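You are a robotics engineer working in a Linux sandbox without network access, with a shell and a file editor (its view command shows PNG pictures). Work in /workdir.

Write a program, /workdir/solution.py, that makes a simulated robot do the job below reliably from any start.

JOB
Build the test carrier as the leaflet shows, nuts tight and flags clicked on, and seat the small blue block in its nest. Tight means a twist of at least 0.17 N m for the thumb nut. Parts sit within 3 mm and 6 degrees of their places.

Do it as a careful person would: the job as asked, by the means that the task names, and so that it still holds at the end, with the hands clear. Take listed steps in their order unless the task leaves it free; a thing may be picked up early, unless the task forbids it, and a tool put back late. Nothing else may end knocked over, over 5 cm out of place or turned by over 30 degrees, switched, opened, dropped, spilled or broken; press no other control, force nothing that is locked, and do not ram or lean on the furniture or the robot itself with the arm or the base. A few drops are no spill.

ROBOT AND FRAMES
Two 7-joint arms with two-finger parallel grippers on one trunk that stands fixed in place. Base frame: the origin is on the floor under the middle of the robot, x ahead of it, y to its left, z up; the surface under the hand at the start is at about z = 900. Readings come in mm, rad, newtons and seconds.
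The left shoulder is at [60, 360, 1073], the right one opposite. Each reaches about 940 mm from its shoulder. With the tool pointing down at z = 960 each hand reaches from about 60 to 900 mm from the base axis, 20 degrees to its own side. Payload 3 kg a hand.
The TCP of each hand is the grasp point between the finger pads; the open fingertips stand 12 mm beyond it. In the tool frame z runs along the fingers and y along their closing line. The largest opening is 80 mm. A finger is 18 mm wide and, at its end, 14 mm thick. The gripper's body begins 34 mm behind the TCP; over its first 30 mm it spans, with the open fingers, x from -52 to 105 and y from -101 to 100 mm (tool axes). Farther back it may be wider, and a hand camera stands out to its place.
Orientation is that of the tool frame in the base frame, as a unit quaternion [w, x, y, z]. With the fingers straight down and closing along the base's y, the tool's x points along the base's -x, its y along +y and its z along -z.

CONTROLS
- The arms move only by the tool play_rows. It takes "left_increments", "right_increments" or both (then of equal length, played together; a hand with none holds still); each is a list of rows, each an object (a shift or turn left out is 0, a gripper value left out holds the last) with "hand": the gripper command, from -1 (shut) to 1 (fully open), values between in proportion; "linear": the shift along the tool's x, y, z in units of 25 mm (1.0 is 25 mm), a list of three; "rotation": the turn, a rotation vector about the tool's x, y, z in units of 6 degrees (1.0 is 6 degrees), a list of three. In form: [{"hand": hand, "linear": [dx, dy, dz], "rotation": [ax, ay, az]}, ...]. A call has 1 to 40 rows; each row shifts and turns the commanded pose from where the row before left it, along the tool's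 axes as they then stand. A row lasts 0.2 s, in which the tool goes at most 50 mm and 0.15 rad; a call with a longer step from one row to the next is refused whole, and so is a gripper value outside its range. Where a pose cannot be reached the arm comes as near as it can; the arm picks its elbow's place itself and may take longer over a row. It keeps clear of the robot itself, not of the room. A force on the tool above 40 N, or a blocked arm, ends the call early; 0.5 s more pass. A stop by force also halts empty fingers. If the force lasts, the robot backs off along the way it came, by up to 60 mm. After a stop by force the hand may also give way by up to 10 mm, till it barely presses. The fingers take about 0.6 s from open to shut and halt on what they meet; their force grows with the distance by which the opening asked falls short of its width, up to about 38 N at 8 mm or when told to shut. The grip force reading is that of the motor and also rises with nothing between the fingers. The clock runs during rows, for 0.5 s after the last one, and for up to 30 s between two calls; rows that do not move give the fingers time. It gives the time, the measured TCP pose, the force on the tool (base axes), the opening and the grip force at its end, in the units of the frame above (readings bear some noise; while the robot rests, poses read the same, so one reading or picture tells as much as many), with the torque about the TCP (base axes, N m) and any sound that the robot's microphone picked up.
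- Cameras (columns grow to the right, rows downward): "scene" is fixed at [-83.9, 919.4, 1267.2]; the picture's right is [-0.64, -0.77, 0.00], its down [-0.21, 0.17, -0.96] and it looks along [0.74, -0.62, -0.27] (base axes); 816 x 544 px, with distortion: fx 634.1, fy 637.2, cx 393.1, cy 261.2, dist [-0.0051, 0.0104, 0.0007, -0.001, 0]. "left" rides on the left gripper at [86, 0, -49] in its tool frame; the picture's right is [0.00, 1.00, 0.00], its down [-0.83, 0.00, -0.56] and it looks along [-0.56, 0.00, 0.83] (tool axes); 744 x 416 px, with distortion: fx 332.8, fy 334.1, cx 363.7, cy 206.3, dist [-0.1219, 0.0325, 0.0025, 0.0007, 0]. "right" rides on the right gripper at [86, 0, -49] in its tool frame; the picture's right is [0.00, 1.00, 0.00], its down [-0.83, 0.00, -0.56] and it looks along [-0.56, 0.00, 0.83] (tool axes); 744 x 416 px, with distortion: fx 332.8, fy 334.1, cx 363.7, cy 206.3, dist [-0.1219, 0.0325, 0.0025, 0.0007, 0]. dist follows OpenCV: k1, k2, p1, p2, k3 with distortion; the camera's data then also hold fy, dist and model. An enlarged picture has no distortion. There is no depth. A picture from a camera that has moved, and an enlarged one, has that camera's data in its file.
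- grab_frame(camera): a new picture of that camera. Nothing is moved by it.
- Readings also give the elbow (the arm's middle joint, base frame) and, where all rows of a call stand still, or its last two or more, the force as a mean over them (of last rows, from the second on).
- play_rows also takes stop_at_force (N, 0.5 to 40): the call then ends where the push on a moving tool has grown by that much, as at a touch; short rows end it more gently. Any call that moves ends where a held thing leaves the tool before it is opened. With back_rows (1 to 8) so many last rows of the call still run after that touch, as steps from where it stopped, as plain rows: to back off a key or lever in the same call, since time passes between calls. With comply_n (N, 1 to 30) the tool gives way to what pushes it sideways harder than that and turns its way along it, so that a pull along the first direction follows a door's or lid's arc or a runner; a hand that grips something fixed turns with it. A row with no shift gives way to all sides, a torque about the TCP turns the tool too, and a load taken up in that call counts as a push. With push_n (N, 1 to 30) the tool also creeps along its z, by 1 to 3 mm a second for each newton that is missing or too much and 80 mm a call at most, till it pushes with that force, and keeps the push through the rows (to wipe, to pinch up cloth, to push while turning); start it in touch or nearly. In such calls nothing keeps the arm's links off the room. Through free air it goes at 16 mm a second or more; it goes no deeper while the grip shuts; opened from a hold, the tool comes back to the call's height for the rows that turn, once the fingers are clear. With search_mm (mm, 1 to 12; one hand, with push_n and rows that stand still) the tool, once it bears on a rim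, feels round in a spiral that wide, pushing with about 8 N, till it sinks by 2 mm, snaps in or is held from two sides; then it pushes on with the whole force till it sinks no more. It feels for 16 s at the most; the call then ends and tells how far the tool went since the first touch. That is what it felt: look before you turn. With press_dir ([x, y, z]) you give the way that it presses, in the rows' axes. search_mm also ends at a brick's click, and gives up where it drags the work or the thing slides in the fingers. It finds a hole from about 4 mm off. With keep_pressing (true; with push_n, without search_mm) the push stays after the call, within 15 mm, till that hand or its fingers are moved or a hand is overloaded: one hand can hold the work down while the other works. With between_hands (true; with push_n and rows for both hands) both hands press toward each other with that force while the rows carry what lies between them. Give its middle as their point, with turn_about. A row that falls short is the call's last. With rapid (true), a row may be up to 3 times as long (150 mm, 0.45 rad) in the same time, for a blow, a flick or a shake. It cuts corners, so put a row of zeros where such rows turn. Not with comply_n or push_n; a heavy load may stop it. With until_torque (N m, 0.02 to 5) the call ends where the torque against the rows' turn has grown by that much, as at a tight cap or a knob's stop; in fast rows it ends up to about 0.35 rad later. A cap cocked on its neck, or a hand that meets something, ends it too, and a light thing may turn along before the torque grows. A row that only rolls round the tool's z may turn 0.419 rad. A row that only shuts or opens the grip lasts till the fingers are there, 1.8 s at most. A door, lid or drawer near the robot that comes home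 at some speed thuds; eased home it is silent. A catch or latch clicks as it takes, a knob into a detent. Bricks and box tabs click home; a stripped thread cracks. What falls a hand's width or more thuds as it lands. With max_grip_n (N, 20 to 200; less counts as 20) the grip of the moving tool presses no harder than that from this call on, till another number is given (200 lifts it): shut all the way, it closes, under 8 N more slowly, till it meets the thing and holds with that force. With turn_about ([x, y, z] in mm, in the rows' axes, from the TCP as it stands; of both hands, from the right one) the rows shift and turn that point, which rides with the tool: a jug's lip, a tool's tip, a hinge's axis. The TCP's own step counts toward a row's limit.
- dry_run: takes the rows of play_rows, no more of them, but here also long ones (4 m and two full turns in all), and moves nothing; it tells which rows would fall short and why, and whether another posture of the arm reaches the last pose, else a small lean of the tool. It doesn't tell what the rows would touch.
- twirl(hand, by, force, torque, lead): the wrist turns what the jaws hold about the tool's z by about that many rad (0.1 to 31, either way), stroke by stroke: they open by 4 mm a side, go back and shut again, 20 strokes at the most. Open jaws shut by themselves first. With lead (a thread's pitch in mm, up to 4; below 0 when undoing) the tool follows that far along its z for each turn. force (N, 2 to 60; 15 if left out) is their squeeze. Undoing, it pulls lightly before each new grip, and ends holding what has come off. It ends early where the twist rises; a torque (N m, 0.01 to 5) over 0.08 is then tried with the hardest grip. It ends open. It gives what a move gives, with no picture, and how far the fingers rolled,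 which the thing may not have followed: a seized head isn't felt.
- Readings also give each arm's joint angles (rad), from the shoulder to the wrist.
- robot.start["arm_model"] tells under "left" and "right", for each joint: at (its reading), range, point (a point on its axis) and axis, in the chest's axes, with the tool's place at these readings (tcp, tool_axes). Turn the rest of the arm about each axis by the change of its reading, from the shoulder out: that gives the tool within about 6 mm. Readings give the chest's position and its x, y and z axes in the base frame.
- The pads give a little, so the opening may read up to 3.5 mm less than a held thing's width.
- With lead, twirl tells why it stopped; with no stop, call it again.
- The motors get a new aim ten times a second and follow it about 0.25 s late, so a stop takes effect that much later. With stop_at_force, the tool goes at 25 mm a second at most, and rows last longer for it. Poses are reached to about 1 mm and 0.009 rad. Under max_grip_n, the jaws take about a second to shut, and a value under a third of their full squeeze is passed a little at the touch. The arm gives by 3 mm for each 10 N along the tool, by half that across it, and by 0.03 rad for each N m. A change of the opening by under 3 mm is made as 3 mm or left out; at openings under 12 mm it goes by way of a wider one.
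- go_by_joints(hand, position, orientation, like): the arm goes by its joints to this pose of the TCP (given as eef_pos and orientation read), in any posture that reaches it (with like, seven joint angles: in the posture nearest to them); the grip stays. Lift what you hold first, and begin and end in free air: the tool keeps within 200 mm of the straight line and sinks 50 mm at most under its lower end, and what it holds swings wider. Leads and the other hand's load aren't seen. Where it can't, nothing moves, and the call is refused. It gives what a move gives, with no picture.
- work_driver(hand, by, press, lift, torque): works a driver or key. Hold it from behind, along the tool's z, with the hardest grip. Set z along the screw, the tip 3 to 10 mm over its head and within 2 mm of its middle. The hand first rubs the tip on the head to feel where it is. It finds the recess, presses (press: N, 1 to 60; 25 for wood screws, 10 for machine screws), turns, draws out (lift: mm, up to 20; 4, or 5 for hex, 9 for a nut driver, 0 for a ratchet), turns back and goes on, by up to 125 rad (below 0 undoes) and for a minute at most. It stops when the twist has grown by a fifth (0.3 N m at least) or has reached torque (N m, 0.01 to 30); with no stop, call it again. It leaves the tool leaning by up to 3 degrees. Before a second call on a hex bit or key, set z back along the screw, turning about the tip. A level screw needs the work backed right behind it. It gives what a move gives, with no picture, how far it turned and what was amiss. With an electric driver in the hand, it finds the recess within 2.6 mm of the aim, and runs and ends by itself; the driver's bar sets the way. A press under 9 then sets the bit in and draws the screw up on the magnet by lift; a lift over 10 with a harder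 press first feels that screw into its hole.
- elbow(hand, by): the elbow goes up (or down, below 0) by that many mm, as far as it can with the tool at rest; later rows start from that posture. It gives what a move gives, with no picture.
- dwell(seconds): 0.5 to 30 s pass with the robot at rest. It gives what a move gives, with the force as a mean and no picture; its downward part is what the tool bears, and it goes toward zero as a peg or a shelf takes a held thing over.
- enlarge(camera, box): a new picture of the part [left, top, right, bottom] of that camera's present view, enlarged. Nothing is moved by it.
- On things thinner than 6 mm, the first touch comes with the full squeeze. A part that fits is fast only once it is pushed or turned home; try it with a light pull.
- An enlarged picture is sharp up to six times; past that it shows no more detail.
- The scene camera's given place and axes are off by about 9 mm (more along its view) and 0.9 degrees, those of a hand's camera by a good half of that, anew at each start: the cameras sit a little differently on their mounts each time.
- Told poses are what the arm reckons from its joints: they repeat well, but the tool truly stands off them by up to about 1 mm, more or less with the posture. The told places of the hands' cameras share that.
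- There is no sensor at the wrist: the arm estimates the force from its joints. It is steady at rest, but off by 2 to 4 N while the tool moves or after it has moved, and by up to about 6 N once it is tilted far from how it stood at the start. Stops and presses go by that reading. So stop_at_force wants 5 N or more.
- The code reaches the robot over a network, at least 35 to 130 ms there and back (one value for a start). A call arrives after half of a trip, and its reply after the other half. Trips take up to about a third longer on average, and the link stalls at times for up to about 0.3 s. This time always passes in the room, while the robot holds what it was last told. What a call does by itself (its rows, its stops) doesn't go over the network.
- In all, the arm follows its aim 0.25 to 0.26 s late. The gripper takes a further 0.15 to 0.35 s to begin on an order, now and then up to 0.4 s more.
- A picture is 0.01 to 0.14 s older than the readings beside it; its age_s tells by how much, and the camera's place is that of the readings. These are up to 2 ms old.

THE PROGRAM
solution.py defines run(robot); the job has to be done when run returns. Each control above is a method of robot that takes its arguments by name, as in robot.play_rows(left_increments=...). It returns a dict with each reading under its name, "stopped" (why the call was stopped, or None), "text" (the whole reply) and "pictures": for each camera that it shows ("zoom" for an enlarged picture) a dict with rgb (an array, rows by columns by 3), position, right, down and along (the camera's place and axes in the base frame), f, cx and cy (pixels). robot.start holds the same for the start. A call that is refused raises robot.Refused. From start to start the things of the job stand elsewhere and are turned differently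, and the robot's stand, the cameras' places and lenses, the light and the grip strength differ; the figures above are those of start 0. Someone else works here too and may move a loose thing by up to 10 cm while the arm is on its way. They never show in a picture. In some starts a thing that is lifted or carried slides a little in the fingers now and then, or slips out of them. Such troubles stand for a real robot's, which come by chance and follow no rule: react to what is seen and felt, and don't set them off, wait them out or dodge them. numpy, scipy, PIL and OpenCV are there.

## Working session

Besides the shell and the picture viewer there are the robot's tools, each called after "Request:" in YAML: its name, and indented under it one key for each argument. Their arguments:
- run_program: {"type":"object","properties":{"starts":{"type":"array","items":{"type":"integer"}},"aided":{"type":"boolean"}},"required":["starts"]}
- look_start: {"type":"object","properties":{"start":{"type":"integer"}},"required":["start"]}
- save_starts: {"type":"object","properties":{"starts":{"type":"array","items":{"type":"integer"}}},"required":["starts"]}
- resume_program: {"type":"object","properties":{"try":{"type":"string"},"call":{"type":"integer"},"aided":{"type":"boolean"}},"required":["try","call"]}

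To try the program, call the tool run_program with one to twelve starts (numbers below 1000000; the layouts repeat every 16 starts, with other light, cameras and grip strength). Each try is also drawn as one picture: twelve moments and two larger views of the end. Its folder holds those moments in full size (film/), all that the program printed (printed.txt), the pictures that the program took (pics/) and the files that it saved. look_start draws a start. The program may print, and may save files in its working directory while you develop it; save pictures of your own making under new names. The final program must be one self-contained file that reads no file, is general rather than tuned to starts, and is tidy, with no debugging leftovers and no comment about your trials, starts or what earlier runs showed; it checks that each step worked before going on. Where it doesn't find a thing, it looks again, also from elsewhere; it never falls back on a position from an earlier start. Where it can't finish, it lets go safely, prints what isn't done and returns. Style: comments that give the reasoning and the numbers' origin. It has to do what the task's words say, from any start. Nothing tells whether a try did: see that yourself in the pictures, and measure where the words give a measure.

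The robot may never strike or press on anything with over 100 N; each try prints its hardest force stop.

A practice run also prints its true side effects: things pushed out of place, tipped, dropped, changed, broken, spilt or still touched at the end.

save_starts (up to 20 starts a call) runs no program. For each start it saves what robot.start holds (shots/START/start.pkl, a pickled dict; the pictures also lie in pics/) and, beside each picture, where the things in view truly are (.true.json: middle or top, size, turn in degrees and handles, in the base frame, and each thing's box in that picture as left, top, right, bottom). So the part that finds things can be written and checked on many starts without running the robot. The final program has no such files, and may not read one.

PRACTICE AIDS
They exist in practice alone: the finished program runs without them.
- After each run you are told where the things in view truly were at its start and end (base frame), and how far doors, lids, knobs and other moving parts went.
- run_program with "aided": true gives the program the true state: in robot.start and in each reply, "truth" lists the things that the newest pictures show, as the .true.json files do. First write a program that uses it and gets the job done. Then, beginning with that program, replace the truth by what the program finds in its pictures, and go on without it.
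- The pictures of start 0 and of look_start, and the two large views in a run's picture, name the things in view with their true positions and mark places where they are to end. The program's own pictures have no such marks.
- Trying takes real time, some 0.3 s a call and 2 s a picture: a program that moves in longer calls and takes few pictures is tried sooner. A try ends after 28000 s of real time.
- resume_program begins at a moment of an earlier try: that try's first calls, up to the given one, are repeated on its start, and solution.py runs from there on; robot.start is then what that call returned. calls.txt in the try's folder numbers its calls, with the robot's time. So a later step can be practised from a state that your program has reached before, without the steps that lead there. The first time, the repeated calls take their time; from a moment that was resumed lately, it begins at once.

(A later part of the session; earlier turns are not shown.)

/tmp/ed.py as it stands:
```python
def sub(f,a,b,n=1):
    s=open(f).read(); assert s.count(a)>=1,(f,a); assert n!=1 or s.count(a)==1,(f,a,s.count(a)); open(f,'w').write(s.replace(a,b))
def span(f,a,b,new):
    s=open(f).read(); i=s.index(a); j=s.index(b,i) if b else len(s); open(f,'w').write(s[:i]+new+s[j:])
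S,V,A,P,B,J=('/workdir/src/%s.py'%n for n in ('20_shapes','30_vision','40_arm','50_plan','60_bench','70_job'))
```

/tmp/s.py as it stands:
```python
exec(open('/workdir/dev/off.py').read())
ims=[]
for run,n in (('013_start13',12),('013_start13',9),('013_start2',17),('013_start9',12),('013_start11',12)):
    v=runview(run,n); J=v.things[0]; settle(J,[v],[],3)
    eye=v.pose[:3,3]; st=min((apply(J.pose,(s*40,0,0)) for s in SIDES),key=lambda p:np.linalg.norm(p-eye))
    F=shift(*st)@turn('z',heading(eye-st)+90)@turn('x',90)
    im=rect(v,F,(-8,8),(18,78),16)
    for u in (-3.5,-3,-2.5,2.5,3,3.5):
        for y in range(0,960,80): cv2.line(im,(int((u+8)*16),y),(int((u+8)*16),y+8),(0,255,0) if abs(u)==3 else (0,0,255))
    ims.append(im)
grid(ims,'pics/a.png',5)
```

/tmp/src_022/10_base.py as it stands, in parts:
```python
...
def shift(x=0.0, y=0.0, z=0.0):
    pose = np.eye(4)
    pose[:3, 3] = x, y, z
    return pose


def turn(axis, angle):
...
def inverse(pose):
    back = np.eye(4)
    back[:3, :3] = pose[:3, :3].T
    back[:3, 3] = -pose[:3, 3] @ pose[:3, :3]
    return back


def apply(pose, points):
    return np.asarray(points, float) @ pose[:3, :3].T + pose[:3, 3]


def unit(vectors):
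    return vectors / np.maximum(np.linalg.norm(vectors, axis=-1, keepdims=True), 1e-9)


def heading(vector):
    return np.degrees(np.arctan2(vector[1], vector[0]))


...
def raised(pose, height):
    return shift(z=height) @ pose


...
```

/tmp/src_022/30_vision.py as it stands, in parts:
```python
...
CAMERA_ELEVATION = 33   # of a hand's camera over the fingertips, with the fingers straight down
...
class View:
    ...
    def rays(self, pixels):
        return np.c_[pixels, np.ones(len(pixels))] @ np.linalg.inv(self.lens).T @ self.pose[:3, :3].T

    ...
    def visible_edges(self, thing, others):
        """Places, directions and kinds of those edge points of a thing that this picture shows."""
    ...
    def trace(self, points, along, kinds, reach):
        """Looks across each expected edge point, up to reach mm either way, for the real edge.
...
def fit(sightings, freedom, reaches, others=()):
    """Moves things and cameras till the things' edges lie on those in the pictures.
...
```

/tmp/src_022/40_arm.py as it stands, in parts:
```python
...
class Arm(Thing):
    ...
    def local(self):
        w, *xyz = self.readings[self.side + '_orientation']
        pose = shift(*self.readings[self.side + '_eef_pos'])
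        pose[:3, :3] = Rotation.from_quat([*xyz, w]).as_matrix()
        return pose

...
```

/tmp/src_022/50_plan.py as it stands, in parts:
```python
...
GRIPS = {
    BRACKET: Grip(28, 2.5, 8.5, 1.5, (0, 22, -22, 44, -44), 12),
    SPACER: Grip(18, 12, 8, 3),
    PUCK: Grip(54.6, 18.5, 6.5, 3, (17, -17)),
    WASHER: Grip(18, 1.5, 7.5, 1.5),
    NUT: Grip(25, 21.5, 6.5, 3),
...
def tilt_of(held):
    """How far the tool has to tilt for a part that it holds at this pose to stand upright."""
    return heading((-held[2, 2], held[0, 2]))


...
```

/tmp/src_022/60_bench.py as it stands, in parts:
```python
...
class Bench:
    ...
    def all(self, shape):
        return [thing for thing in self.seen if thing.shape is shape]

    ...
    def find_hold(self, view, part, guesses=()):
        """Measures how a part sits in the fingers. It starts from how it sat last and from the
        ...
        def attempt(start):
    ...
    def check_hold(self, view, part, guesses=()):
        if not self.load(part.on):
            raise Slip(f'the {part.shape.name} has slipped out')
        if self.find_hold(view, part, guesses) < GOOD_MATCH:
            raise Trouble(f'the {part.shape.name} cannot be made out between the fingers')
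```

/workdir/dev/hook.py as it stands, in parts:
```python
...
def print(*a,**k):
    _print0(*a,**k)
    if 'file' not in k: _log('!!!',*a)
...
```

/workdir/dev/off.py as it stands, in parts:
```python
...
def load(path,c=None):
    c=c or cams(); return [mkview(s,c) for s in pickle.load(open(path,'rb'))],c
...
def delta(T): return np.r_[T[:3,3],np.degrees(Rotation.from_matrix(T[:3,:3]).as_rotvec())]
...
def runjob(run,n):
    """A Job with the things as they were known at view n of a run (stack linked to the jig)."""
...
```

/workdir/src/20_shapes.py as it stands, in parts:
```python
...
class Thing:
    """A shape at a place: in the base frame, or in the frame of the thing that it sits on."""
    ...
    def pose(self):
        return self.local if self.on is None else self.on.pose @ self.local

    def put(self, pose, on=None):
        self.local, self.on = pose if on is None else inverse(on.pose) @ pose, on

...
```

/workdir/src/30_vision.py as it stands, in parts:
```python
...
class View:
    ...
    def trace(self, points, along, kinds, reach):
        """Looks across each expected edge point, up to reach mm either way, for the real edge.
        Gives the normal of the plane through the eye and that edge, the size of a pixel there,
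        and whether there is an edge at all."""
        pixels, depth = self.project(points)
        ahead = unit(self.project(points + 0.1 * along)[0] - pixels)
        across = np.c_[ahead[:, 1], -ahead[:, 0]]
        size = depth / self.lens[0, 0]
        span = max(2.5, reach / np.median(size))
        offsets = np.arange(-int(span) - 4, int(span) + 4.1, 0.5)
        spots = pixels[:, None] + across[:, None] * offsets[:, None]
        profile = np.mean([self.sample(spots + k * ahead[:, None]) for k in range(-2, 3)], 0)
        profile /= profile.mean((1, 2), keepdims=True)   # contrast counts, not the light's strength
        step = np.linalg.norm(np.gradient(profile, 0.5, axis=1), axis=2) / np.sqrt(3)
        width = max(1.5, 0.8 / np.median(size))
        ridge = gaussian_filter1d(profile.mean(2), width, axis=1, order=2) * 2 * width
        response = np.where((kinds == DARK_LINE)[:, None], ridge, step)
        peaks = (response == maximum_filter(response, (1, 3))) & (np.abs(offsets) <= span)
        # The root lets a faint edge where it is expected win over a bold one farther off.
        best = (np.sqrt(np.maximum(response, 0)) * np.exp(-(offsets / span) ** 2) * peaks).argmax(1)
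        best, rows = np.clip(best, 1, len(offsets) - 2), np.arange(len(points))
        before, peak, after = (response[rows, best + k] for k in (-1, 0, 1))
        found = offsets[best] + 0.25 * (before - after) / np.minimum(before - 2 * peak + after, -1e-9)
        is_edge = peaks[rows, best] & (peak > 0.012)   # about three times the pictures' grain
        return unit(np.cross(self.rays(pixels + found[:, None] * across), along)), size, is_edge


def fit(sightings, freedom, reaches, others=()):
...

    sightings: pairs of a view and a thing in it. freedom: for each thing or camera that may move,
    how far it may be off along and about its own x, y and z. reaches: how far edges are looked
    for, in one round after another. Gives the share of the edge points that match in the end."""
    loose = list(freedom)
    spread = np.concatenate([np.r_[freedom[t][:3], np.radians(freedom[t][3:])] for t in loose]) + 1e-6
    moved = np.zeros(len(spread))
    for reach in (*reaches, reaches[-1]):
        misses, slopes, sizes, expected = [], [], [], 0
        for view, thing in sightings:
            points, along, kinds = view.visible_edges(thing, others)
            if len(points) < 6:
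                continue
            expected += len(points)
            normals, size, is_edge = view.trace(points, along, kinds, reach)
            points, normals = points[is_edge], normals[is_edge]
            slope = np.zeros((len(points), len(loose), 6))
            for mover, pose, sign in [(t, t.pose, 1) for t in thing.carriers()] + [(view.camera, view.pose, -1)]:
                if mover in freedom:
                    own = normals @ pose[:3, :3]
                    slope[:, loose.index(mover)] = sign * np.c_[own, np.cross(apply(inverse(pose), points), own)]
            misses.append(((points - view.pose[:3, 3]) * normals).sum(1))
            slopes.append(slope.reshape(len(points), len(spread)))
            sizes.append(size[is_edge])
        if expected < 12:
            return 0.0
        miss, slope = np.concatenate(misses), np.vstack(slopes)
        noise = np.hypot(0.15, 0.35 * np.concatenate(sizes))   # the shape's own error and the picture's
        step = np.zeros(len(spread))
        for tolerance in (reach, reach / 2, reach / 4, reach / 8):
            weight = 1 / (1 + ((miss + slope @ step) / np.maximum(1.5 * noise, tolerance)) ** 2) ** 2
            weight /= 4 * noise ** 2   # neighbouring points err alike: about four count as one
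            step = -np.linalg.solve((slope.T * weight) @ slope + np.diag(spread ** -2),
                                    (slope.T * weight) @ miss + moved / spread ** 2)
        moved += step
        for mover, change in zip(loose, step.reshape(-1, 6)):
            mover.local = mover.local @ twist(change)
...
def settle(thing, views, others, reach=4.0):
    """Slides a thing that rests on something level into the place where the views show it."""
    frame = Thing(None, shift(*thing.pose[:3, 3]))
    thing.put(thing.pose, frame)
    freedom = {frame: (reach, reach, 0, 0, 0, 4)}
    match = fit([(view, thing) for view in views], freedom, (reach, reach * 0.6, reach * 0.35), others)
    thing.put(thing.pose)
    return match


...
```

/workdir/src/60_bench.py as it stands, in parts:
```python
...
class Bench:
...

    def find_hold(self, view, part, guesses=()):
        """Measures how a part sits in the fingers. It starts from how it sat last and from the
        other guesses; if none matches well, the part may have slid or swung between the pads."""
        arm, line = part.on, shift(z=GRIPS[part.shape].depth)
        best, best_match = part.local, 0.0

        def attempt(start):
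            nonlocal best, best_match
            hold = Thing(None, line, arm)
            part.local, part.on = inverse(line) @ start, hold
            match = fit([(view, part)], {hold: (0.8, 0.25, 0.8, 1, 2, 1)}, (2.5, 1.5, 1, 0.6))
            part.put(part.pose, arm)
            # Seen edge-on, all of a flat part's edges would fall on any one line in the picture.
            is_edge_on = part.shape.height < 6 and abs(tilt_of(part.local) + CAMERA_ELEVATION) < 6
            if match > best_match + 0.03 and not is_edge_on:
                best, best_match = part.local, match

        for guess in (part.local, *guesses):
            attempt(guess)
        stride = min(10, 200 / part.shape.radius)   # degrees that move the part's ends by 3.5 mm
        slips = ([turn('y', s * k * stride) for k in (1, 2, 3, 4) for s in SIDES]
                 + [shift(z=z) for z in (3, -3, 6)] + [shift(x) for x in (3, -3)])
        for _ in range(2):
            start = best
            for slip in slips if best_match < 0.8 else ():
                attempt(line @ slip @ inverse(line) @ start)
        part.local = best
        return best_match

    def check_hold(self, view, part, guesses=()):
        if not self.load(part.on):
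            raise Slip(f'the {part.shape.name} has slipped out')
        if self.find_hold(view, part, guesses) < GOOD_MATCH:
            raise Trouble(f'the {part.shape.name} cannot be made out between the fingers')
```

View /tmp/a.png

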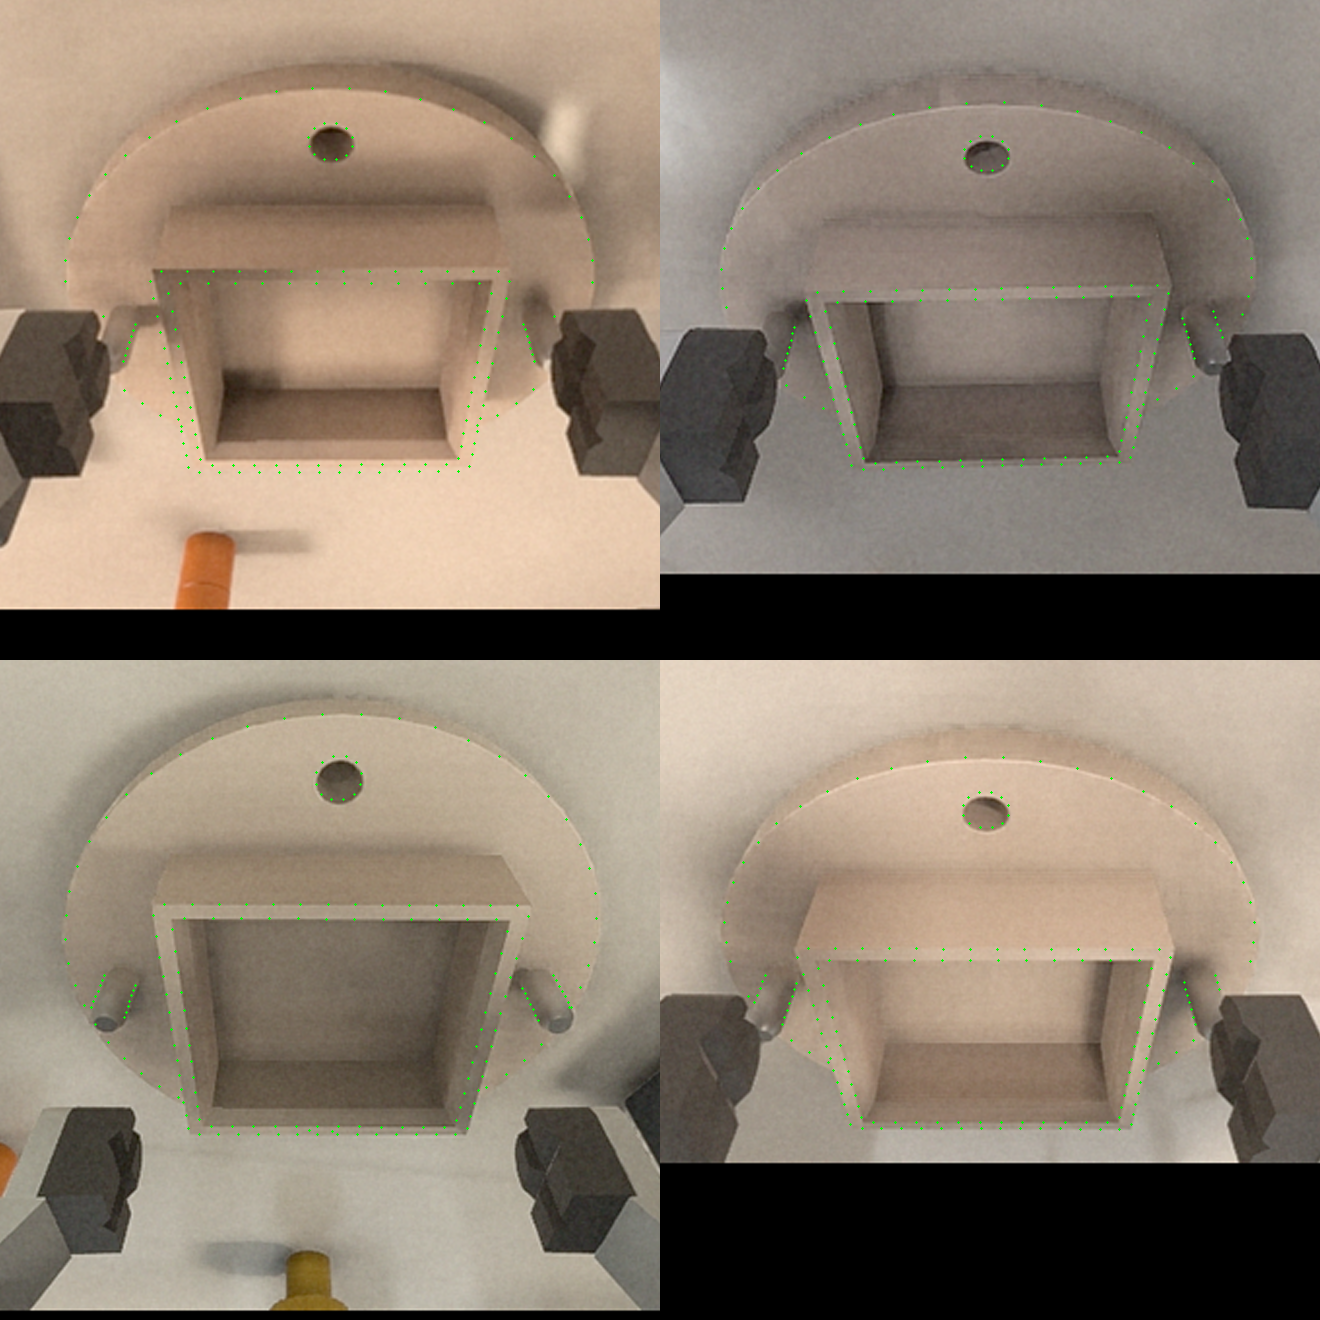

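```bash
cd /workdir; export OMP_NUM_THREADS=1 OPENBLAS_NUM_THREADS=1; cat > /tmp/e.py <<'E'
exec(open('/tmp/ed.py').read())
span(B,"        for guess in (part.local, *guesses):","        part.local = best\n",'''        for guess in (part.local, *guesses):
            attempt(guess)
        start, stride = best, min(10, 200 / part.shape.radius)   # degrees that move its ends by 3.5 mm
        swings = [turn('y', k * stride) for k in sorted(range(-4, 5), key=abs)]
        slides = [shift(x, 0, z) for z in (0, 3, -3, 6, 9, 12) for x in (0, 3, -3, 6, -6)]
        for enough, slips in ((0.88, slides + swings), (0.78, [a @ b for b in swings for a in slides])):
            for slip in slips if best_match < enough else ():
                attempt(line @ slip @ inverse(line) @ start)
''')
sub(V,'''    frame = Thing(None, shift(*thing.pose[:3, 3]))
    thing.put(thing.pose, frame)
    freedom = {frame: (reach, reach, 0, 0, 0, 4)}
    match = fit([(view, thing) for view in views], freedom, (reach, reach * 0.6, reach * 0.35), others)
    thing.put(thing.pose)
''','''    frame, height = Thing(None, shift(*thing.pose[:3, 3])), thing.pose[2, 3]
    thing.put(thing.pose, frame)
    freedom = {frame: (reach, reach, 0.5, 0, 0, 4)}   # the camera's height is a little uncertain too
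    match = fit([(view, thing) for view in views], freedom, (reach, reach * 0.6, reach * 0.35), others)
    thing.put(raised(thing.pose, height - thing.pose[2, 3]))
''')
E
python /tmp/e.py; cat > dev/t17.py <<'E'
# in-hand benchmark: displace the known hold and see whether find_hold gets back to it
exec(open('/workdir/dev/off.py').read())
import re,collections
rng=np.random.default_rng(1); R=collections.defaultdict(list); t0=time.time()
NM={'bracket':'belt bracket','puck':'carrier puck','spacer':'spacer','washer':'washer','block':'small block','thumb nut':'thumb nut','flag':'sensor flag'}
for f in sorted(glob.glob('runs/%s*/log.txt'%sys.argv[1])):
    run=f.split('/')[1]
    for l in open(f):
        m=re.match(r'\s+hold v(\d+) (\S+)',l)
        if not m or rng.random()>float(sys.argv[2]): continue
        job,v=runjob(run,int(m[1]))
        if not v.held: continue
        p,=v.held; tr=[t for t in v.truth if t['name']==NM[p.shape.name]]
        if not tr: continue
        def err():
            mid=apply(p.pose,(0,0,p.shape.height/2)); return min(np.linalg.norm(mid-t['centre']) for t in tr)
        m0=job.find_hold(v,p); ref=p.local; e0=err(); L=shift(z=GRIPS[p.shape].depth)
        s=shift(rng.uniform(-4,4),0,rng.uniform(1,11))@turn('y',rng.choice([0,0,1])*rng.uniform(-25,25)*min(1,20/p.shape.radius))
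        p.local=L@inverse(s)@inverse(L)@ref; m1=job.find_hold(v,p)
        d=np.linalg.norm(apply(p.local,p.shape.points)-apply(ref,p.shape.points),axis=1).max(); e1=err()
        R[p.shape.name].append((m0,e0,m1,e1,d))
        if e0>2.6 or m0<.75 or (d>2.5): print(run,m[1],p.shape.name,'as is %.2f err %.1f | slid %.2f err %.1f off %.1f'%(m0,e0,m1,e1,d),delta(s),delta(inverse(L)@p.local@inverse(ref)@L))
for k,a in R.items(): a=np.array(a); print(k,len(a),'mean',a.mean(0),'max',a.max(0),'min',a.min(0))
print(time.time()-t0)
E
python dev/t17.py 022 0.6
```

```text
022_start36 19 spacer as is 1.00 err 0.8 | slid 0.85 err 1.7 off 3.7 [-3.15  0.    7.33  0.   11.26  0.  ] [  2.04  -0.09   0.14  -0.08 -13.89  -0.07]
022_start36 25 spacer as is 0.98 err 1.2 | slid 0.94 err 3.4 off 6.7 [  0.35   0.     2.96   0.   -12.84   0.  ] [-3.79  0.09  3.27  0.09 11.17 -0.03]
022_start36 29 puck as is 0.85 err 1.1 | slid 0.78 err 4.8 off 9.8 [-3.41  0.    3.58  0.    5.26  0.  ] [ 0.49  0.28 -2.15 -0.22 -6.54 -0.25]
022_start36 60 flag as is 0.97 err 1.0 | slid 0.83 err 9.6 off 24.9 [ 2.15  0.    6.26  0.   23.25  0.  ] [  4.8    0.06  -5.34  -0.24 -63.62  -0.21]
022_start36 61 flag as is 1.00 err 0.7 | slid 1.00 err 1.8 off 2.8 [-1.64  0.    9.47  0.    0.    0.  ] [ 2.07 -0.16 -1.32 -0.58 -2.33 -0.07]
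022_start37 20 spacer as is 1.00 err 0.6 | slid 0.92 err 3.1 off 5.0 [ 3.24  0.    1.17  0.   -9.82  0.  ] [-2.83  0.02  2.88 -0.12  6.75  0.02]
022_start37 41 washer as is 0.98 err 0.5 | slid 1.00 err 4.4 off 5.0 [2.19 0.   6.29 0.   0.   0.  ] [ 3.89 -0.04 -2.78  0.05  1.97 -0.03]
022_start37 42 washer as is 0.98 err 0.7 | slid 1.00 err 2.4 off 3.0 [-2.51  0.    7.75  0.    0.    0.  ] [ 2.32 -0.01 -1.65 -0.16  1.7   0.  ]
022_start38 13 bracket as is 0.83 err 1.4 | slid 0.80 err 2.1 off 3.7 [-1.89  0.    3.88  0.    0.    0.  ] [ 2.04 -0.63 -2.34 -0.93 -2.65 -0.05]
022_start38 42 washer as is 0.90 err 0.8 | slid 0.92 err 5.1 off 4.4 [2.46 0.   8.87 0.   0.   0.  ] [ 3.56 -0.22 -2.49 -0.07  0.34 -0.05]
022_start38 65 flag as is 0.97 err 1.2 | slid 0.97 err 3.3 off 3.0 [3.73 0.   5.58 0.   0.   0.  ] [ 2.24 -0.02 -1.42  0.05 -2.7  -0.11]
022_start38 73 flag as is 1.00 err 0.8 | slid 1.00 err 3.8 off 6.8 [-3.58  0.    3.11  0.   24.19  0.  ] [  4.92  -0.1   -2.28  -0.01 -10.44  -0.11]
022_start38 84 block as is 0.93 err 1.3 | slid 0.96 err 1.5 off 3.2 [-3.45  0.    1.8   0.    0.    0.  ] [ 0.98 -0.03 -1.53 -0.87  1.53 -0.65]
022_start39 42 spacer as is 0.89 err 0.6 | slid 0.94 err 2.7 off 2.6 [-1.57  0.    2.74  0.   -0.74  0.  ] [ 1.63  0.07 -1.49 -0.24  1.42  0.03]
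022_start39 60 washer as is 0.94 err 0.5 | slid 0.96 err 3.1 off 3.6 [3.73 0.   7.91 0.   0.   0.  ] [-2.76 -0.01  1.81 -0.   -1.94  0.09]
022_start39 90 flag as is 0.94 err 0.8 | slid 0.97 err 0.8 off 2.9 [ 1.69  0.    3.17  0.   -8.9   0.  ] [-1.83  0.04  0.31 -0.11  8.45 -0.  ]
022_start59 24 spacer as is 0.98 err 0.6 | slid 0.94 err 13.2 off 13.7 [ 1.71  0.   10.64  0.    0.    0.  ] [  1.58  -0.22 -13.38  -0.67  -1.1    0.  ]
022_start59 31 puck as is 0.88 err 1.4 | slid 0.88 err 4.7 off 7.8 [1.01 0.   9.03 0.   8.12 0.  ] [ 2.6   0.09 -3.34 -0.28 -3.39 -0.52]
022_start59 36 washer as is 0.96 err 0.9 | slid 0.82 err 4.6 off 7.9 [-0.99  0.    5.56  0.   19.58  0.  ] [ -3.85  -0.06   2.91   0.23 -20.73   0.11]
022_start59 41 washer as is 0.90 err 0.6 | slid 0.98 err 3.6 off 3.7 [-2.68  0.    4.11  0.    0.    0.  ] [-3.12 -0.18  1.75 -0.26 -1.45 -0.04]
022_start59 68 flag as is 0.97 err 0.9 | slid 0.94 err 15.1 off 14.9 [-0.23  0.    9.72  0.    0.    0.  ] [  2.34   0.02 -14.62   0.01   0.47   0.  ]
022_start61 15 bracket as is 0.96 err 0.4 | slid 0.96 err 10.4 off 12.5 [ 2.31  0.    6.02  0.   -4.91  0.  ] [ 0.02  0.77 -8.38  0.96  2.27  1.21]
022_start61 24 spacer as is 0.98 err 0.7 | slid 1.00 err 3.2 off 3.1 [-3.43  0.    1.74  0.    0.    0.  ] [ 2.5  -0.03 -1.53 -0.15 -1.03 -0.02]
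022_start61 61 flag as is 0.91 err 0.9 | slid 0.83 err 10.5 off 15.7 [ -0.93   0.     3.37   0.   -23.25   0.  ] [ 5.73 -0.06 -3.32 -0.06 24.48 -0.07]
022_start62 45 washer as is 0.90 err 0.5 | slid 0.90 err 2.6 off 2.7 [-1.99  0.    2.11  0.    0.    0.  ] [ 1.96 -0.05 -1.44 -0.08  1.74 -0.02]
022_start62 83 block as is 1.00 err 0.6 | slid 0.78 err 1.6 off 6.5 [-1.77  0.    7.52  0.   14.17  0.  ] [ 3.96  0.24  0.42  0.71 -9.54  0.49]
022_start63 15 bracket as is 0.88 err 0.7 | slid 0.86 err 3.5 off 4.1 [ 3.95  0.   10.56  0.    0.    0.  ] [-3.03  0.    1.9   0.08 -1.98  0.13]
bracket 24 mean [0.96 1.11 0.95 1.98 1.75] max [ 1.    2.41  1.   10.44 12.52] min [0.83 0.37 0.8  0.16 0.13]
spacer 26 mean [0.96 0.95 0.95 2.13 2.  ] max [ 1.    1.57  1.   13.24 13.69] min [0.87 0.51 0.85 0.86 0.04]
puck 27 mean [0.87 0.88 0.86 1.19 1.27] max [0.93 1.43 0.92 4.83 9.81] min [0.81 0.52 0.78 0.43 0.07]
washer 18 mean [0.94 0.71 0.95 2.5  2.6 ] max [1.   1.04 1.   5.11 7.89] min [0.84 0.45 0.82 0.57 0.15]
thumb nut 20 mean [0.93 0.84 0.92 0.88 0.67] max [0.99 1.88 1.   1.59 1.75] min [0.84 0.35 0.85 0.18 0.08]
flag 22 mean [0.98 0.88 0.97 2.82 4.05] max [ 1.    1.83  1.   15.06 24.87] min [0.91 0.25 0.83 0.39 0.31]
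block 12 mean [0.98 0.87 0.96 1.02 1.77] max [1.   2.06 1.   1.58 6.51] min [0.93 0.14 0.78 0.22 0.41]
65.17024636268616
```

```bash
cd /workdir; export OMP_NUM_THREADS=1 OPENBLAS_NUM_THREADS=1; cat > /tmp/e.py <<'E'
exec(open('/tmp/ed.py').read())
sub(V,'''        Gives the normal of the plane through the eye and that edge, the size of a pixel there,
        and whether there is an edge at all."""''','''        Gives the normal of the plane through the eye and that edge, how exact that is in mm,
        and the edge's contrast, which is 0 if there is none."""''')
sub(V,'''        is_edge = peaks[rows, best] & (peak > 0.012)   # about three times the pictures' grain
        return unit(np.cross(self.rays(pixels + found[:, None] * across), along)), size, is_edge
''','''        contrast = peak * peaks[rows, best] * (peak > 0.012)   # about three times the pictures' grain
        noise = np.hypot(0.15, 0.35 * size)   # the shape's own error and the picture's
        return unit(np.cross(self.rays(pixels + found[:, None] * across), along)), noise, contrast

    def evidence(self, thing, others=()):
        """How much contrast there is along a thing's edges. Of two poses that both match, it
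        tells the one that lies on the real outline from the one that lies on shades and grain."""
        points, along, kinds = self.visible_edges(thing, others)
        if len(points) < 6:
            return 0.0
        normals, noise, contrast = self.trace(points, along, kinds, 0)
        miss = ((points - self.pose[:3, 3]) * normals).sum(1)
        return np.sqrt(contrast) @ np.exp(-(miss / (2.5 * noise)) ** 2)
''')
sub(V,"misses, slopes, sizes, expected = [], [], [], 0","misses, slopes, noises, expected = [], [], [], 0")
sub(V,'''            normals, size, is_edge = view.trace(points, along, kinds, reach)
            points, normals = points[is_edge], normals[is_edge]
''','''            normals, noise, contrast = view.trace(points, along, kinds, reach)
            points, normals = points[contrast > 0], normals[contrast > 0]
''')
sub(V,"sizes.append(size[is_edge])","noises.append(noise[contrast > 0])")
sub(V,'''        miss, slope = np.concatenate(misses), np.vstack(slopes)
        noise = np.hypot(0.15, 0.35 * np.concatenate(sizes))   # the shape's own error and the picture's
''','''        miss, slope, noise = np.concatenate(misses), np.vstack(slopes), np.concatenate(noises)
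''')
span(B,"    def find_hold(","    def check_hold(",'''    def find_hold(self, view, part, guesses=()):
        """Measures how a part sits in the fingers and gives the match. It may sit as it did, or as
        one of the guesses says, or it may have slid down or swung between the pads."""
        arm = part.on
        pinch = shift(*apply(arm.pose, (0, 0, GRIPS[part.shape].depth))) @ turn('z', heading(arm.pose[:, 1]) - 90)

        def attempt(start, credit):
            hold = Thing(None, pinch)
            part.put(start, hold)
            match = fit([(view, part)], {hold: (SX, 0.25, SZ, 1, 2, 1)}, (2.5, 1.5, 1, 0.6))
            part.put(part.pose, arm)
            # Seen edge-on, all of a flat part's edges would fall on any one line in the picture.
            is_edge_on = part.shape.height < 6 and abs(tilt_of(part.local) + CAMERA_ELEVATION) < 6
            return credit * view.evidence(part) * (not is_edge_on), match, part.pose

        def best(results):
            return max(results, key=lambda result: result[0])

        results = [attempt(arm.pose @ held, 0.98 ** k) for k, held in enumerate([part.local, *guesses])]
        stride = min(10, 200 / part.shape.radius)   # degrees that move the part's ends by 3.5 mm
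        start, axis = best(results)[2], arm.pose @ shift(z=GRIPS[part.shape].depth)
        for slide, swing in itertools.product((0, 3, 6, 9, 12, -3), range(-4, 5)):
            slipped = raised(axis @ turn('y', swing * stride) @ inverse(axis) @ start, -slide)
            results.append(attempt(slipped, CR - CS * abs(swing)))
        _, match, pose = best(results)
        part.put(pose, arm)
        return match

''')
E
python /tmp/e.py; sed -i 's/rng=np.random.default_rng(1);/SX,SZ,CR,CS=map(float,sys.argv[3:7]); rng=np.random.default_rng(1);/; s/s=shift(rng.uniform(-4,4),0,rng.uniform(1,11))/s=shift(rng.normal()*0.5,0,rng.uniform(1,11))/; s/p.local=L@inverse(s)@inverse(L)@ref;/p.local=L@inverse(turn("y",delta(s)[4]))@inverse(L)@inverse(p.on.pose)@shift(s[0,3],0,s[2,3])@p.on.pose@ref;/' dev/t17.py; python dev/t17.py 022 0.5 0.6 1.5 0.93 0.01 > /tmp/o1 & python dev/t17.py 022 0.5 0.8 0.8 0.93 0.01 > /tmp/o2; wait; cat /tmp/o1; tail -8 /tmp/o2
```

```text
022_start59 24 spacer as is 0.81 err 13.0 | slid 0.86 err 12.9 off 0.2 [-0.38  0.    9.14  0.    0.    0.  ] [ 0.14 -0.02 -0.13  0.03  0.03  0.06]
022_start59 29 puck as is 0.66 err 8.6 | slid 0.80 err 14.3 off 16.1 [-0.43  0.    3.17  0.   -3.56  0.  ] [-0.81 -0.35  2.38  0.2  11.63  0.1 ]
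022_start59 31 puck as is 0.63 err 8.9 | slid 0.67 err 14.4 off 15.3 [ 0.99  0.   10.74  0.    2.28  0.  ] [-2.91  0.97  2.65  1.69 11.44 -0.28]
022_start59 32 puck as is 0.69 err 8.9 | slid 0.78 err 12.9 off 14.2 [0.59 0.   3.1  0.   0.   0.  ] [-0.26  0.56  0.59 -0.11 10.88  0.93]
022_start61 37 washer as is 1.00 err 0.5 | slid 0.98 err 8.0 off 9.4 [0.63 0.   8.78 0.   0.   0.  ] [-2.93  0.01 -7.01 -1.08 11.48  0.35]
022_start61 61 flag as is 0.94 err 5.8 | slid 0.68 err 15.5 off 12.5 [0.84 0.   5.71 0.   0.   0.  ] [ 2.39 -0.78 10.92  0.15 10.21 -0.39]
022_start62 33 spacer as is 0.77 err 3.7 | slid 0.82 err 4.2 off 0.9 [-0.48  0.   10.08  0.   12.74  0.  ] [ 0.52  0.39 -0.28  0.31 -1.41  0.01]
022_start62 37 puck as is 0.84 err 0.8 | slid 0.73 err 10.6 off 28.7 [ 0.23  0.    4.    0.   -2.88  0.  ] [-0.04 -0.05  4.7  -0.02 20.64  0.03]
bracket 16 mean [0.98 1.04 0.97 1.11 0.49] max [1.   2.51 1.   2.61 1.36] min [0.9  0.18 0.92 0.28 0.08]
spacer 21 mean [0.95 1.72 0.95 1.81 0.44] max [ 1.   13.    1.   12.92  0.89] min [0.77 0.66 0.82 0.58 0.18]
puck 21 mean [0.83 2.04 0.84 3.24 3.84] max [ 0.92  8.93  0.93 14.39 28.68] min [0.63 0.6  0.67 0.54 0.06]
washer 21 mean [0.96 0.67 0.95 1.16 0.86] max [1.   1.36 1.   7.96 9.45] min [0.84 0.28 0.86 0.16 0.14]
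thumb nut 16 mean [0.92 0.78 0.92 0.85 0.27] max [0.99 2.29 0.97 2.31 0.59] min [0.84 0.31 0.81 0.31 0.02]
block 11 mean [0.97 0.74 0.98 0.79 0.72] max [1.   1.18 1.   1.33 1.3 ] min [0.88 0.3  0.88 0.19 0.25]
flag 19 mean [0.98 1.2  0.97 1.78 1.17] max [ 1.    5.84  1.   15.53 12.52] min [0.88 0.18 0.68 0.17 0.06]
138.54141879081726
bracket 16 mean [0.97 1.08 0.98 1.1  0.6 ] max [1.   2.43 1.   2.85 1.57] min [0.89 0.31 0.92 0.25 0.08]
spacer 21 mean [0.95 1.67 0.94 1.77 0.59] max [ 1.   12.73  1.   12.66  1.4 ] min [0.81 0.59 0.73 0.32 0.21]
puck 21 mean [0.83 2.03 0.83 3.23 3.82] max [ 0.92  8.92  0.91 14.3  28.57] min [0.63 0.6  0.67 0.56 0.05]
washer 21 mean [0.96 0.65 0.95 1.08 0.8 ] max [1.   1.35 1.   2.72 2.99] min [0.84 0.28 0.83 0.26 0.25]
thumb nut 16 mean [0.92 0.77 0.92 0.89 0.39] max [0.99 1.86 0.97 3.24 1.83] min [0.84 0.32 0.86 0.33 0.09]
block 11 mean [0.97 0.81 0.98 0.82 0.68] max [1.   1.27 1.   1.4  1.25] min [0.89 0.37 0.88 0.12 0.15]
flag 19 mean [0.98 1.2  0.97 1.91 1.21] max [ 1.    5.87  1.   15.1  11.48] min [0.88 0.19 0.69 0.42 0.08]
140.45954728126526
```

```bash
cd /workdir; export OMP_NUM_THREADS=1 OPENBLAS_NUM_THREADS=1; cat > dev/t18.py <<'E'
# collects all in-hand hypotheses with their per-point residuals
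exec(open('/workdir/dev/off.py').read())
import re
rng=np.random.default_rng(1); out=[]
NM={'bracket':'belt bracket','puck':'carrier puck','spacer':'spacer','washer':'washer','block':'small block','thumb nut':'thumb nut','flag':'sensor flag'}
for f in sorted(glob.glob('runs/%s*/log.txt'%sys.argv[1])):
    run=f.split('/')[1]
    for l in open(f):
        m=re.match(r'\s+hold v(\d+) (\S+)',l)
        if not m: continue
        job,v=runjob(run,int(m[1]))
        if not v.held: continue
        p,=v.held; arm=p.on; tr=[t for t in v.truth if t['name']==NM[p.shape.name]]
        if not tr: continue
        axis=arm.pose@shift(z=GRIPS[p.shape].depth); pinch=shift(*axis[:3,3])@turn('z',heading(arm.pose[:,1])-90)
        def attempt(start):
            hold=Thing(None,pinch); p.put(start,hold)
            match=fit([(v,p)],{hold:(0.6,0.25,1.2,1,2,1)},(2.5,1.5,1,0.6)); p.put(p.pose,arm)
            P,al,k=v.visible_edges(p,())
            if len(P)<6: return None
            n,no,c=v.trace(P,al,k,0); miss=((P-v.pose[:3,3])*n).sum(1)
            mid=apply(p.pose,(0,0,p.shape.height/2)); t=min(tr,key=lambda t:np.linalg.norm(mid-t['centre']))
            return dict(match=match,r=np.float32(miss/no),c=np.float32(c),err=mid-t['centre'],dt=np.degrees(np.arccos(min(1,p.pose[2,2])))-t['tilt'],edge=p.shape.height<6 and abs(tilt_of(p.local)+33)<6,pose=p.pose)
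        first=p.pose; stride=min(10,200/p.shape.radius); H={}
        for slide in range(-9,13,3):
            for sw in range(-4,5):
                H[slide,sw]=attempt(raised(axis@turn('y',sw*stride)@inverse(axis)@first,-slide))
        out.append((run,int(m[1]),p.shape.name,H))
pickle.dump(out,open('/tmp/holds_%s.pkl'%sys.argv[1],'wb'))
E
time (python dev/t18.py 021 & python dev/t18.py 022; wait); ls -la /tmp/holds*
```

```text
-rw-r--r-- 1 agent agent 12117732 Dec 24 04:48 /tmp/holds_021.pkl
-rw-r--r-- 1 agent agent 15896766 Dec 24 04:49 /tmp/holds_022.pkl
real	2m38.354s
user	4m25.149s
sys	0m0.729s
```

```bash
cd /workdir; cat > /tmp/c.py <<'E'
import pickle,numpy as np,itertools
np.set_printoptions(precision=2,suppress=True,linewidth=200)
C=pickle.load(open('/tmp/holds_021.pkl','rb'))+pickle.load(open('/tmp/holds_022.pkl','rb')); print(len(C))
def bad(h): return np.linalg.norm(h['err'])>3 or abs(h['dt'])>8
def ev(sat,w,norm):
    def f(h):
        e=np.minimum(1,h['c']/sat)**0.5@np.exp(-(h['r']/w)**2)
        return e/len(h['r'])**norm
    return f
for name,f in [('match',lambda h:h['match'])]+[((s,w,n),ev(s,w,n)) for s in (0.012,0.03,0.06,0.15) for w in (1.2,2.5) for n in (0,0.5,1)]:
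    M=[]
    for run,n,sh,H in C:
        G=[f(h) for h in H.values() if h and not bad(h)]; Bd=[f(h) for k,h in H.items() if h and not h['edge'] and k[0]>=-3 and (np.linalg.norm(h['err'])>4.5 or abs(h['dt'])>13)]
        if G and Bd: M.append(max(Bd)/max(G))
    M=np.sort(M); print(name,len(M),'bad/good ratio: med %.2f'%np.median(M),'n>1:',(M>1).sum(),'n>.95:',(M>.95).sum(),'n>.9',(M>.9).sum(),M[-5:])
E
python /tmp/c.py
```

```text
421
match 412 bad/good ratio: med 0.76 n>1: 4 n>.95: 12 n>.9 39 [1.   1.05 1.06 1.12 1.46]
(0.012, 1.2, 0) 412 bad/good ratio: med 0.64 n>1: 19 n>.95: 22 n>.9 31 [1.17 1.19 1.2  1.44 1.75]
(0.012, 1.2, 0.5) 412 bad/good ratio: med 0.61 n>1: 14 n>.95: 16 n>.9 20 [1.15 1.16 1.22 1.32 1.49]
(0.012, 1.2, 1) 412 bad/good ratio: med 0.61 n>1: 14 n>.95: 16 n>.9 24 [1.14 1.14 1.22 1.26 1.3 ]
(0.012, 2.5, 0) 412 bad/good ratio: med 0.75 n>1: 25 n>.95: 47 n>.9 68 [1.25 1.26 1.29 1.34 1.54]
(0.012, 2.5, 0.5) 412 bad/good ratio: med 0.72 n>1: 8 n>.95: 18 n>.9 29 [1.04 1.05 1.13 1.25 1.31]
(0.012, 2.5, 1) 412 bad/good ratio: med 0.72 n>1: 7 n>.95: 15 n>.9 23 [1.04 1.04 1.04 1.12 1.33]
(0.03, 1.2, 0) 412 bad/good ratio: med 0.61 n>1: 17 n>.95: 22 n>.9 24 [1.15 1.15 1.17 1.43 1.73]
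(0.03, 1.2, 0.5) 412 bad/good ratio: med 0.59 n>1: 14 n>.95: 15 n>.9 17 [1.13 1.15 1.2  1.31 1.48]
(0.03, 1.2, 1) 412 bad/good ratio: med 0.59 n>1: 13 n>.95: 14 n>.9 20 [1.12 1.14 1.21 1.26 1.29]
(0.03, 2.5, 0) 412 bad/good ratio: med 0.71 n>1: 16 n>.95: 28 n>.9 50 [1.22 1.23 1.24 1.25 1.53]
(0.03, 2.5, 0.5) 412 bad/good ratio: med 0.69 n>1: 7 n>.95: 13 n>.9 23 [1.06 1.06 1.12 1.22 1.3 ]
(0.03, 2.5, 1) 412 bad/good ratio: med 0.70 n>1: 7 n>.95: 11 n>.9 17 [1.03 1.03 1.06 1.11 1.29]
(0.06, 1.2, 0) 412 bad/good ratio: med 0.58 n>1: 15 n>.95: 19 n>.9 22 [1.15 1.17 1.19 1.43 1.72]
(0.06, 1.2, 0.5) 412 bad/good ratio: med 0.56 n>1: 13 n>.95: 14 n>.9 16 [1.14 1.15 1.17 1.31 1.46]
(0.06, 1.2, 1) 412 bad/good ratio: med 0.56 n>1: 12 n>.95: 13 n>.9 19 [1.14 1.16 1.21 1.24 1.27]
(0.06, 2.5, 0) 412 bad/good ratio: med 0.68 n>1: 14 n>.95: 17 n>.9 25 [1.19 1.2  1.21 1.25 1.51]
(0.06, 2.5, 0.5) 412 bad/good ratio: med 0.65 n>1: 7 n>.95: 12 n>.9 19 [1.03 1.06 1.11 1.14 1.29]
(0.06, 2.5, 1) 412 bad/good ratio: med 0.66 n>1: 5 n>.95: 9 n>.9 15 [1.02 1.02 1.06 1.09 1.23]
(0.15, 1.2, 0) 412 bad/good ratio: med 0.53 n>1: 17 n>.95: 20 n>.9 20 [1.26 1.3  1.31 1.45 1.69]
(0.15, 1.2, 0.5) 412 bad/good ratio: med 0.52 n>1: 13 n>.95: 15 n>.9 17 [1.25 1.28 1.29 1.34 1.44]
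(0.15, 1.2, 1) 412 bad/good ratio: med 0.52 n>1: 11 n>.95: 14 n>.9 20 [1.23 1.25 1.26 1.27 1.34]
(0.15, 2.5, 0) 412 bad/good ratio: med 0.62 n>1: 15 n>.95: 20 n>.9 22 [1.22 1.23 1.25 1.27 1.48]
(0.15, 2.5, 0.5) 412 bad/good ratio: med 0.61 n>1: 7 n>.95: 12 n>.9 19 [1.04 1.11 1.13 1.17 1.26]
(0.15, 2.5, 1) 412 bad/good ratio: med 0.62 n>1: 7 n>.95: 10 n>.9 15 [1.04 1.04 1.07 1.1  1.28]
```

```bash
cd /workdir; cat > /tmp/c2.py <<'E'
exec(open('/tmp/c.py').read().split('for name,f')[0])
f=ev(0.06,2.5,1)
for run,n,sh,H in C:
    G=[(k,h) for k,h in H.items() if h and not bad(h)]; Bd=[(k,h) for k,h in H.items() if h and not h['edge'] and k[0]>=-3 and (np.linalg.norm(h['err'])>4.5 or abs(h['dt'])>13)]
    if not G: print('NOGOOD',run,n,sh,H[0,0] and (H[0,0]['err'],H[0,0]['match'],H[0,0]['dt'])); continue
    g=max(G,key=lambda e:f(e[1])); b=max(Bd,key=lambda e:f(e[1]))
    if f(b[1])>.9*f(g[1]) or max(h['match'] for k,h in Bd)>.97*max(h['match'] for k,h in G):
        print(run,n,sh,*['%s %.2f/%.2f n%d %s %.0f |'%(k,f(h),h['match'],len(h['r']),h['err'].round(1),h['dt']) for k,h in (g,b)])
E
python /tmp/c2.py
```

```text
421
NOGOOD 021_start38 12 bracket (array([-0.97,  0.54, -0.6 ]), np.float64(0.8333333333333334), np.float64(11.482271293307736))
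021_start38 13 bracket (6, 2) 0.65/0.75 n85 [-0.4 -0.9 -2.5] -6 | (9, 0) 0.69/0.85 n85 [ 0.2  0.  -5. ] -7 |
021_start38 15 bracket (-3, -1) 0.65/0.79 n84 [ 0.5  0.3 -1.5] -7 | (9, 1) 0.64/0.81 n89 [ 0.7  0.3 -5. ] -6 |
NOGOOD 021_start39 21 bracket (array([-0.49, -0.04, -0.91]), np.float64(0.8275862068965517), np.float64(10.593888319216976))
021_start40 45 washer (0, 0) 0.87/0.92 n49 [-0.6  0.7  0.3] -1 | (3, 4) 0.74/0.88 n33 [-0.2  0.1 -0.7] 33 |
021_start42 31 spacer (3, -1) 0.40/0.44 n50 [-2.3 -0.6 -1.7] -1 | (6, -4) 0.50/0.55 n33 [-4.2 -3.3 -2.5] 29 |
021_start46 29 puck (0, 1) 0.78/0.87 n129 [ 0.1 -1.1  0. ] 1 | (3, 3) 0.72/0.77 n131 [-0.8  2.  -6.7] 16 |
021_start46 30 puck (0, 0) 0.75/0.86 n131 [-0.1 -1.3 -0.8] -1 | (3, 3) 0.74/0.78 n132 [ 0.3  1.2 -7.7] 14 |
021_start46 31 puck (0, -1) 0.76/0.87 n132 [-0.5 -0.6 -0. ] -1 | (3, 4) 0.73/0.76 n136 [ 0.1  1.6 -7. ] 14 |
021_start46 32 puck (0, 0) 0.77/0.86 n131 [ 0.1 -0.7 -0.5] -1 | (3, 3) 0.78/0.86 n135 [ 0.6  1.9 -7.4] 13 |
021_start46 36 washer (-3, 1) 0.80/0.88 n51 [0.4 0.9 2.5] 7 | (0, -2) 0.75/0.85 n60 [-0.1 -0.  -0.8] 19 |
NOGOOD 022_start34 20 washer (array([-0.47,  0.03,  0.69]), np.float64(0.9615384615384616), np.float64(-178.8470913219382))
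022_start34 78 thumb nut (3, -2) 0.75/0.80 n85 [ 0.9 -0.1 -2.5] 2 | (6, -1) 0.69/0.76 n57 [ 0.9 -0.1 -4.6] 7 |
NOGOOD 022_start37 12 bracket (array([-0.14,  0.14, -1.5 ]), np.float64(0.8441558441558441), np.float64(12.929778422625695))
NOGOOD 022_start38 12 bracket (array([-0.14, -0.38, -0.25]), np.float64(0.8117647058823529), np.float64(11.237878480955182))
022_start38 14 bracket (-6, -1) 0.68/0.78 n86 [-0.2  0.2  0.8] -7 | (9, 0) 0.62/0.73 n86 [-0.3  0.4 -4.7] -7 |
NOGOOD 022_start39 30 bracket (array([-1.01,  0.14,  0.28]), np.float64(0.8117647058823529), np.float64(11.77373693706541))
NOGOOD 022_start39 59 washer (array([ 0.46, -0.77, -0.34]), np.float64(0.8367346938775511), np.float64(8.423640667560509))
022_start39 60 washer (0, 0) 0.77/0.92 n50 [ 0.2 -0.4 -0. ] 0 | (12, 4) 0.79/0.85 n59 [  0.8  -0.7 -11.6] 41 |
022_start59 15 bracket (0, 0) 0.84/1.00 n36 [ 0.1  0.5 -2.5] -1 | (0, 2) 0.79/0.92 n37 [ 0.4  0.9 -4.5] 2 |
022_start59 29 puck (0, 0) 0.72/0.80 n75 [-0.8  0.6  0.7] 0 | (-3, -1) 0.68/0.88 n68 [-1.1  1.1  4.3] 4 |
022_start61 37 washer (0, 0) 0.92/1.00 n49 [-0.4  0.2  0.3] -0 | (-3, 3) 0.88/1.00 n33 [-0.6  0.2  2.5] 29 |
022_start61 61 flag (0, 0) 0.78/0.91 n34 [ 0.1 -0.7 -0.1] -1 | (6, 3) 0.85/0.96 n47 [ 0.3 -3.8 -4.3] 30 |
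NOGOOD 022_start62 32 spacer (array([-2.85, -1.81,  2.19]), np.float64(0.8222222222222222), np.float64(2.442501385895902))
NOGOOD 022_start62 33 spacer (array([-2.64, -2.09,  2.01]), np.float64(0.6808510638297872), np.float64(-1.765980207726324))
022_start63 36 washer (0, 0) 0.78/0.84 n49 [ 0.5 -0.9  0.3] 2 | (-3, 4) 0.63/0.82 n33 [ 0.4 -1.1  1.4] 41 |
```

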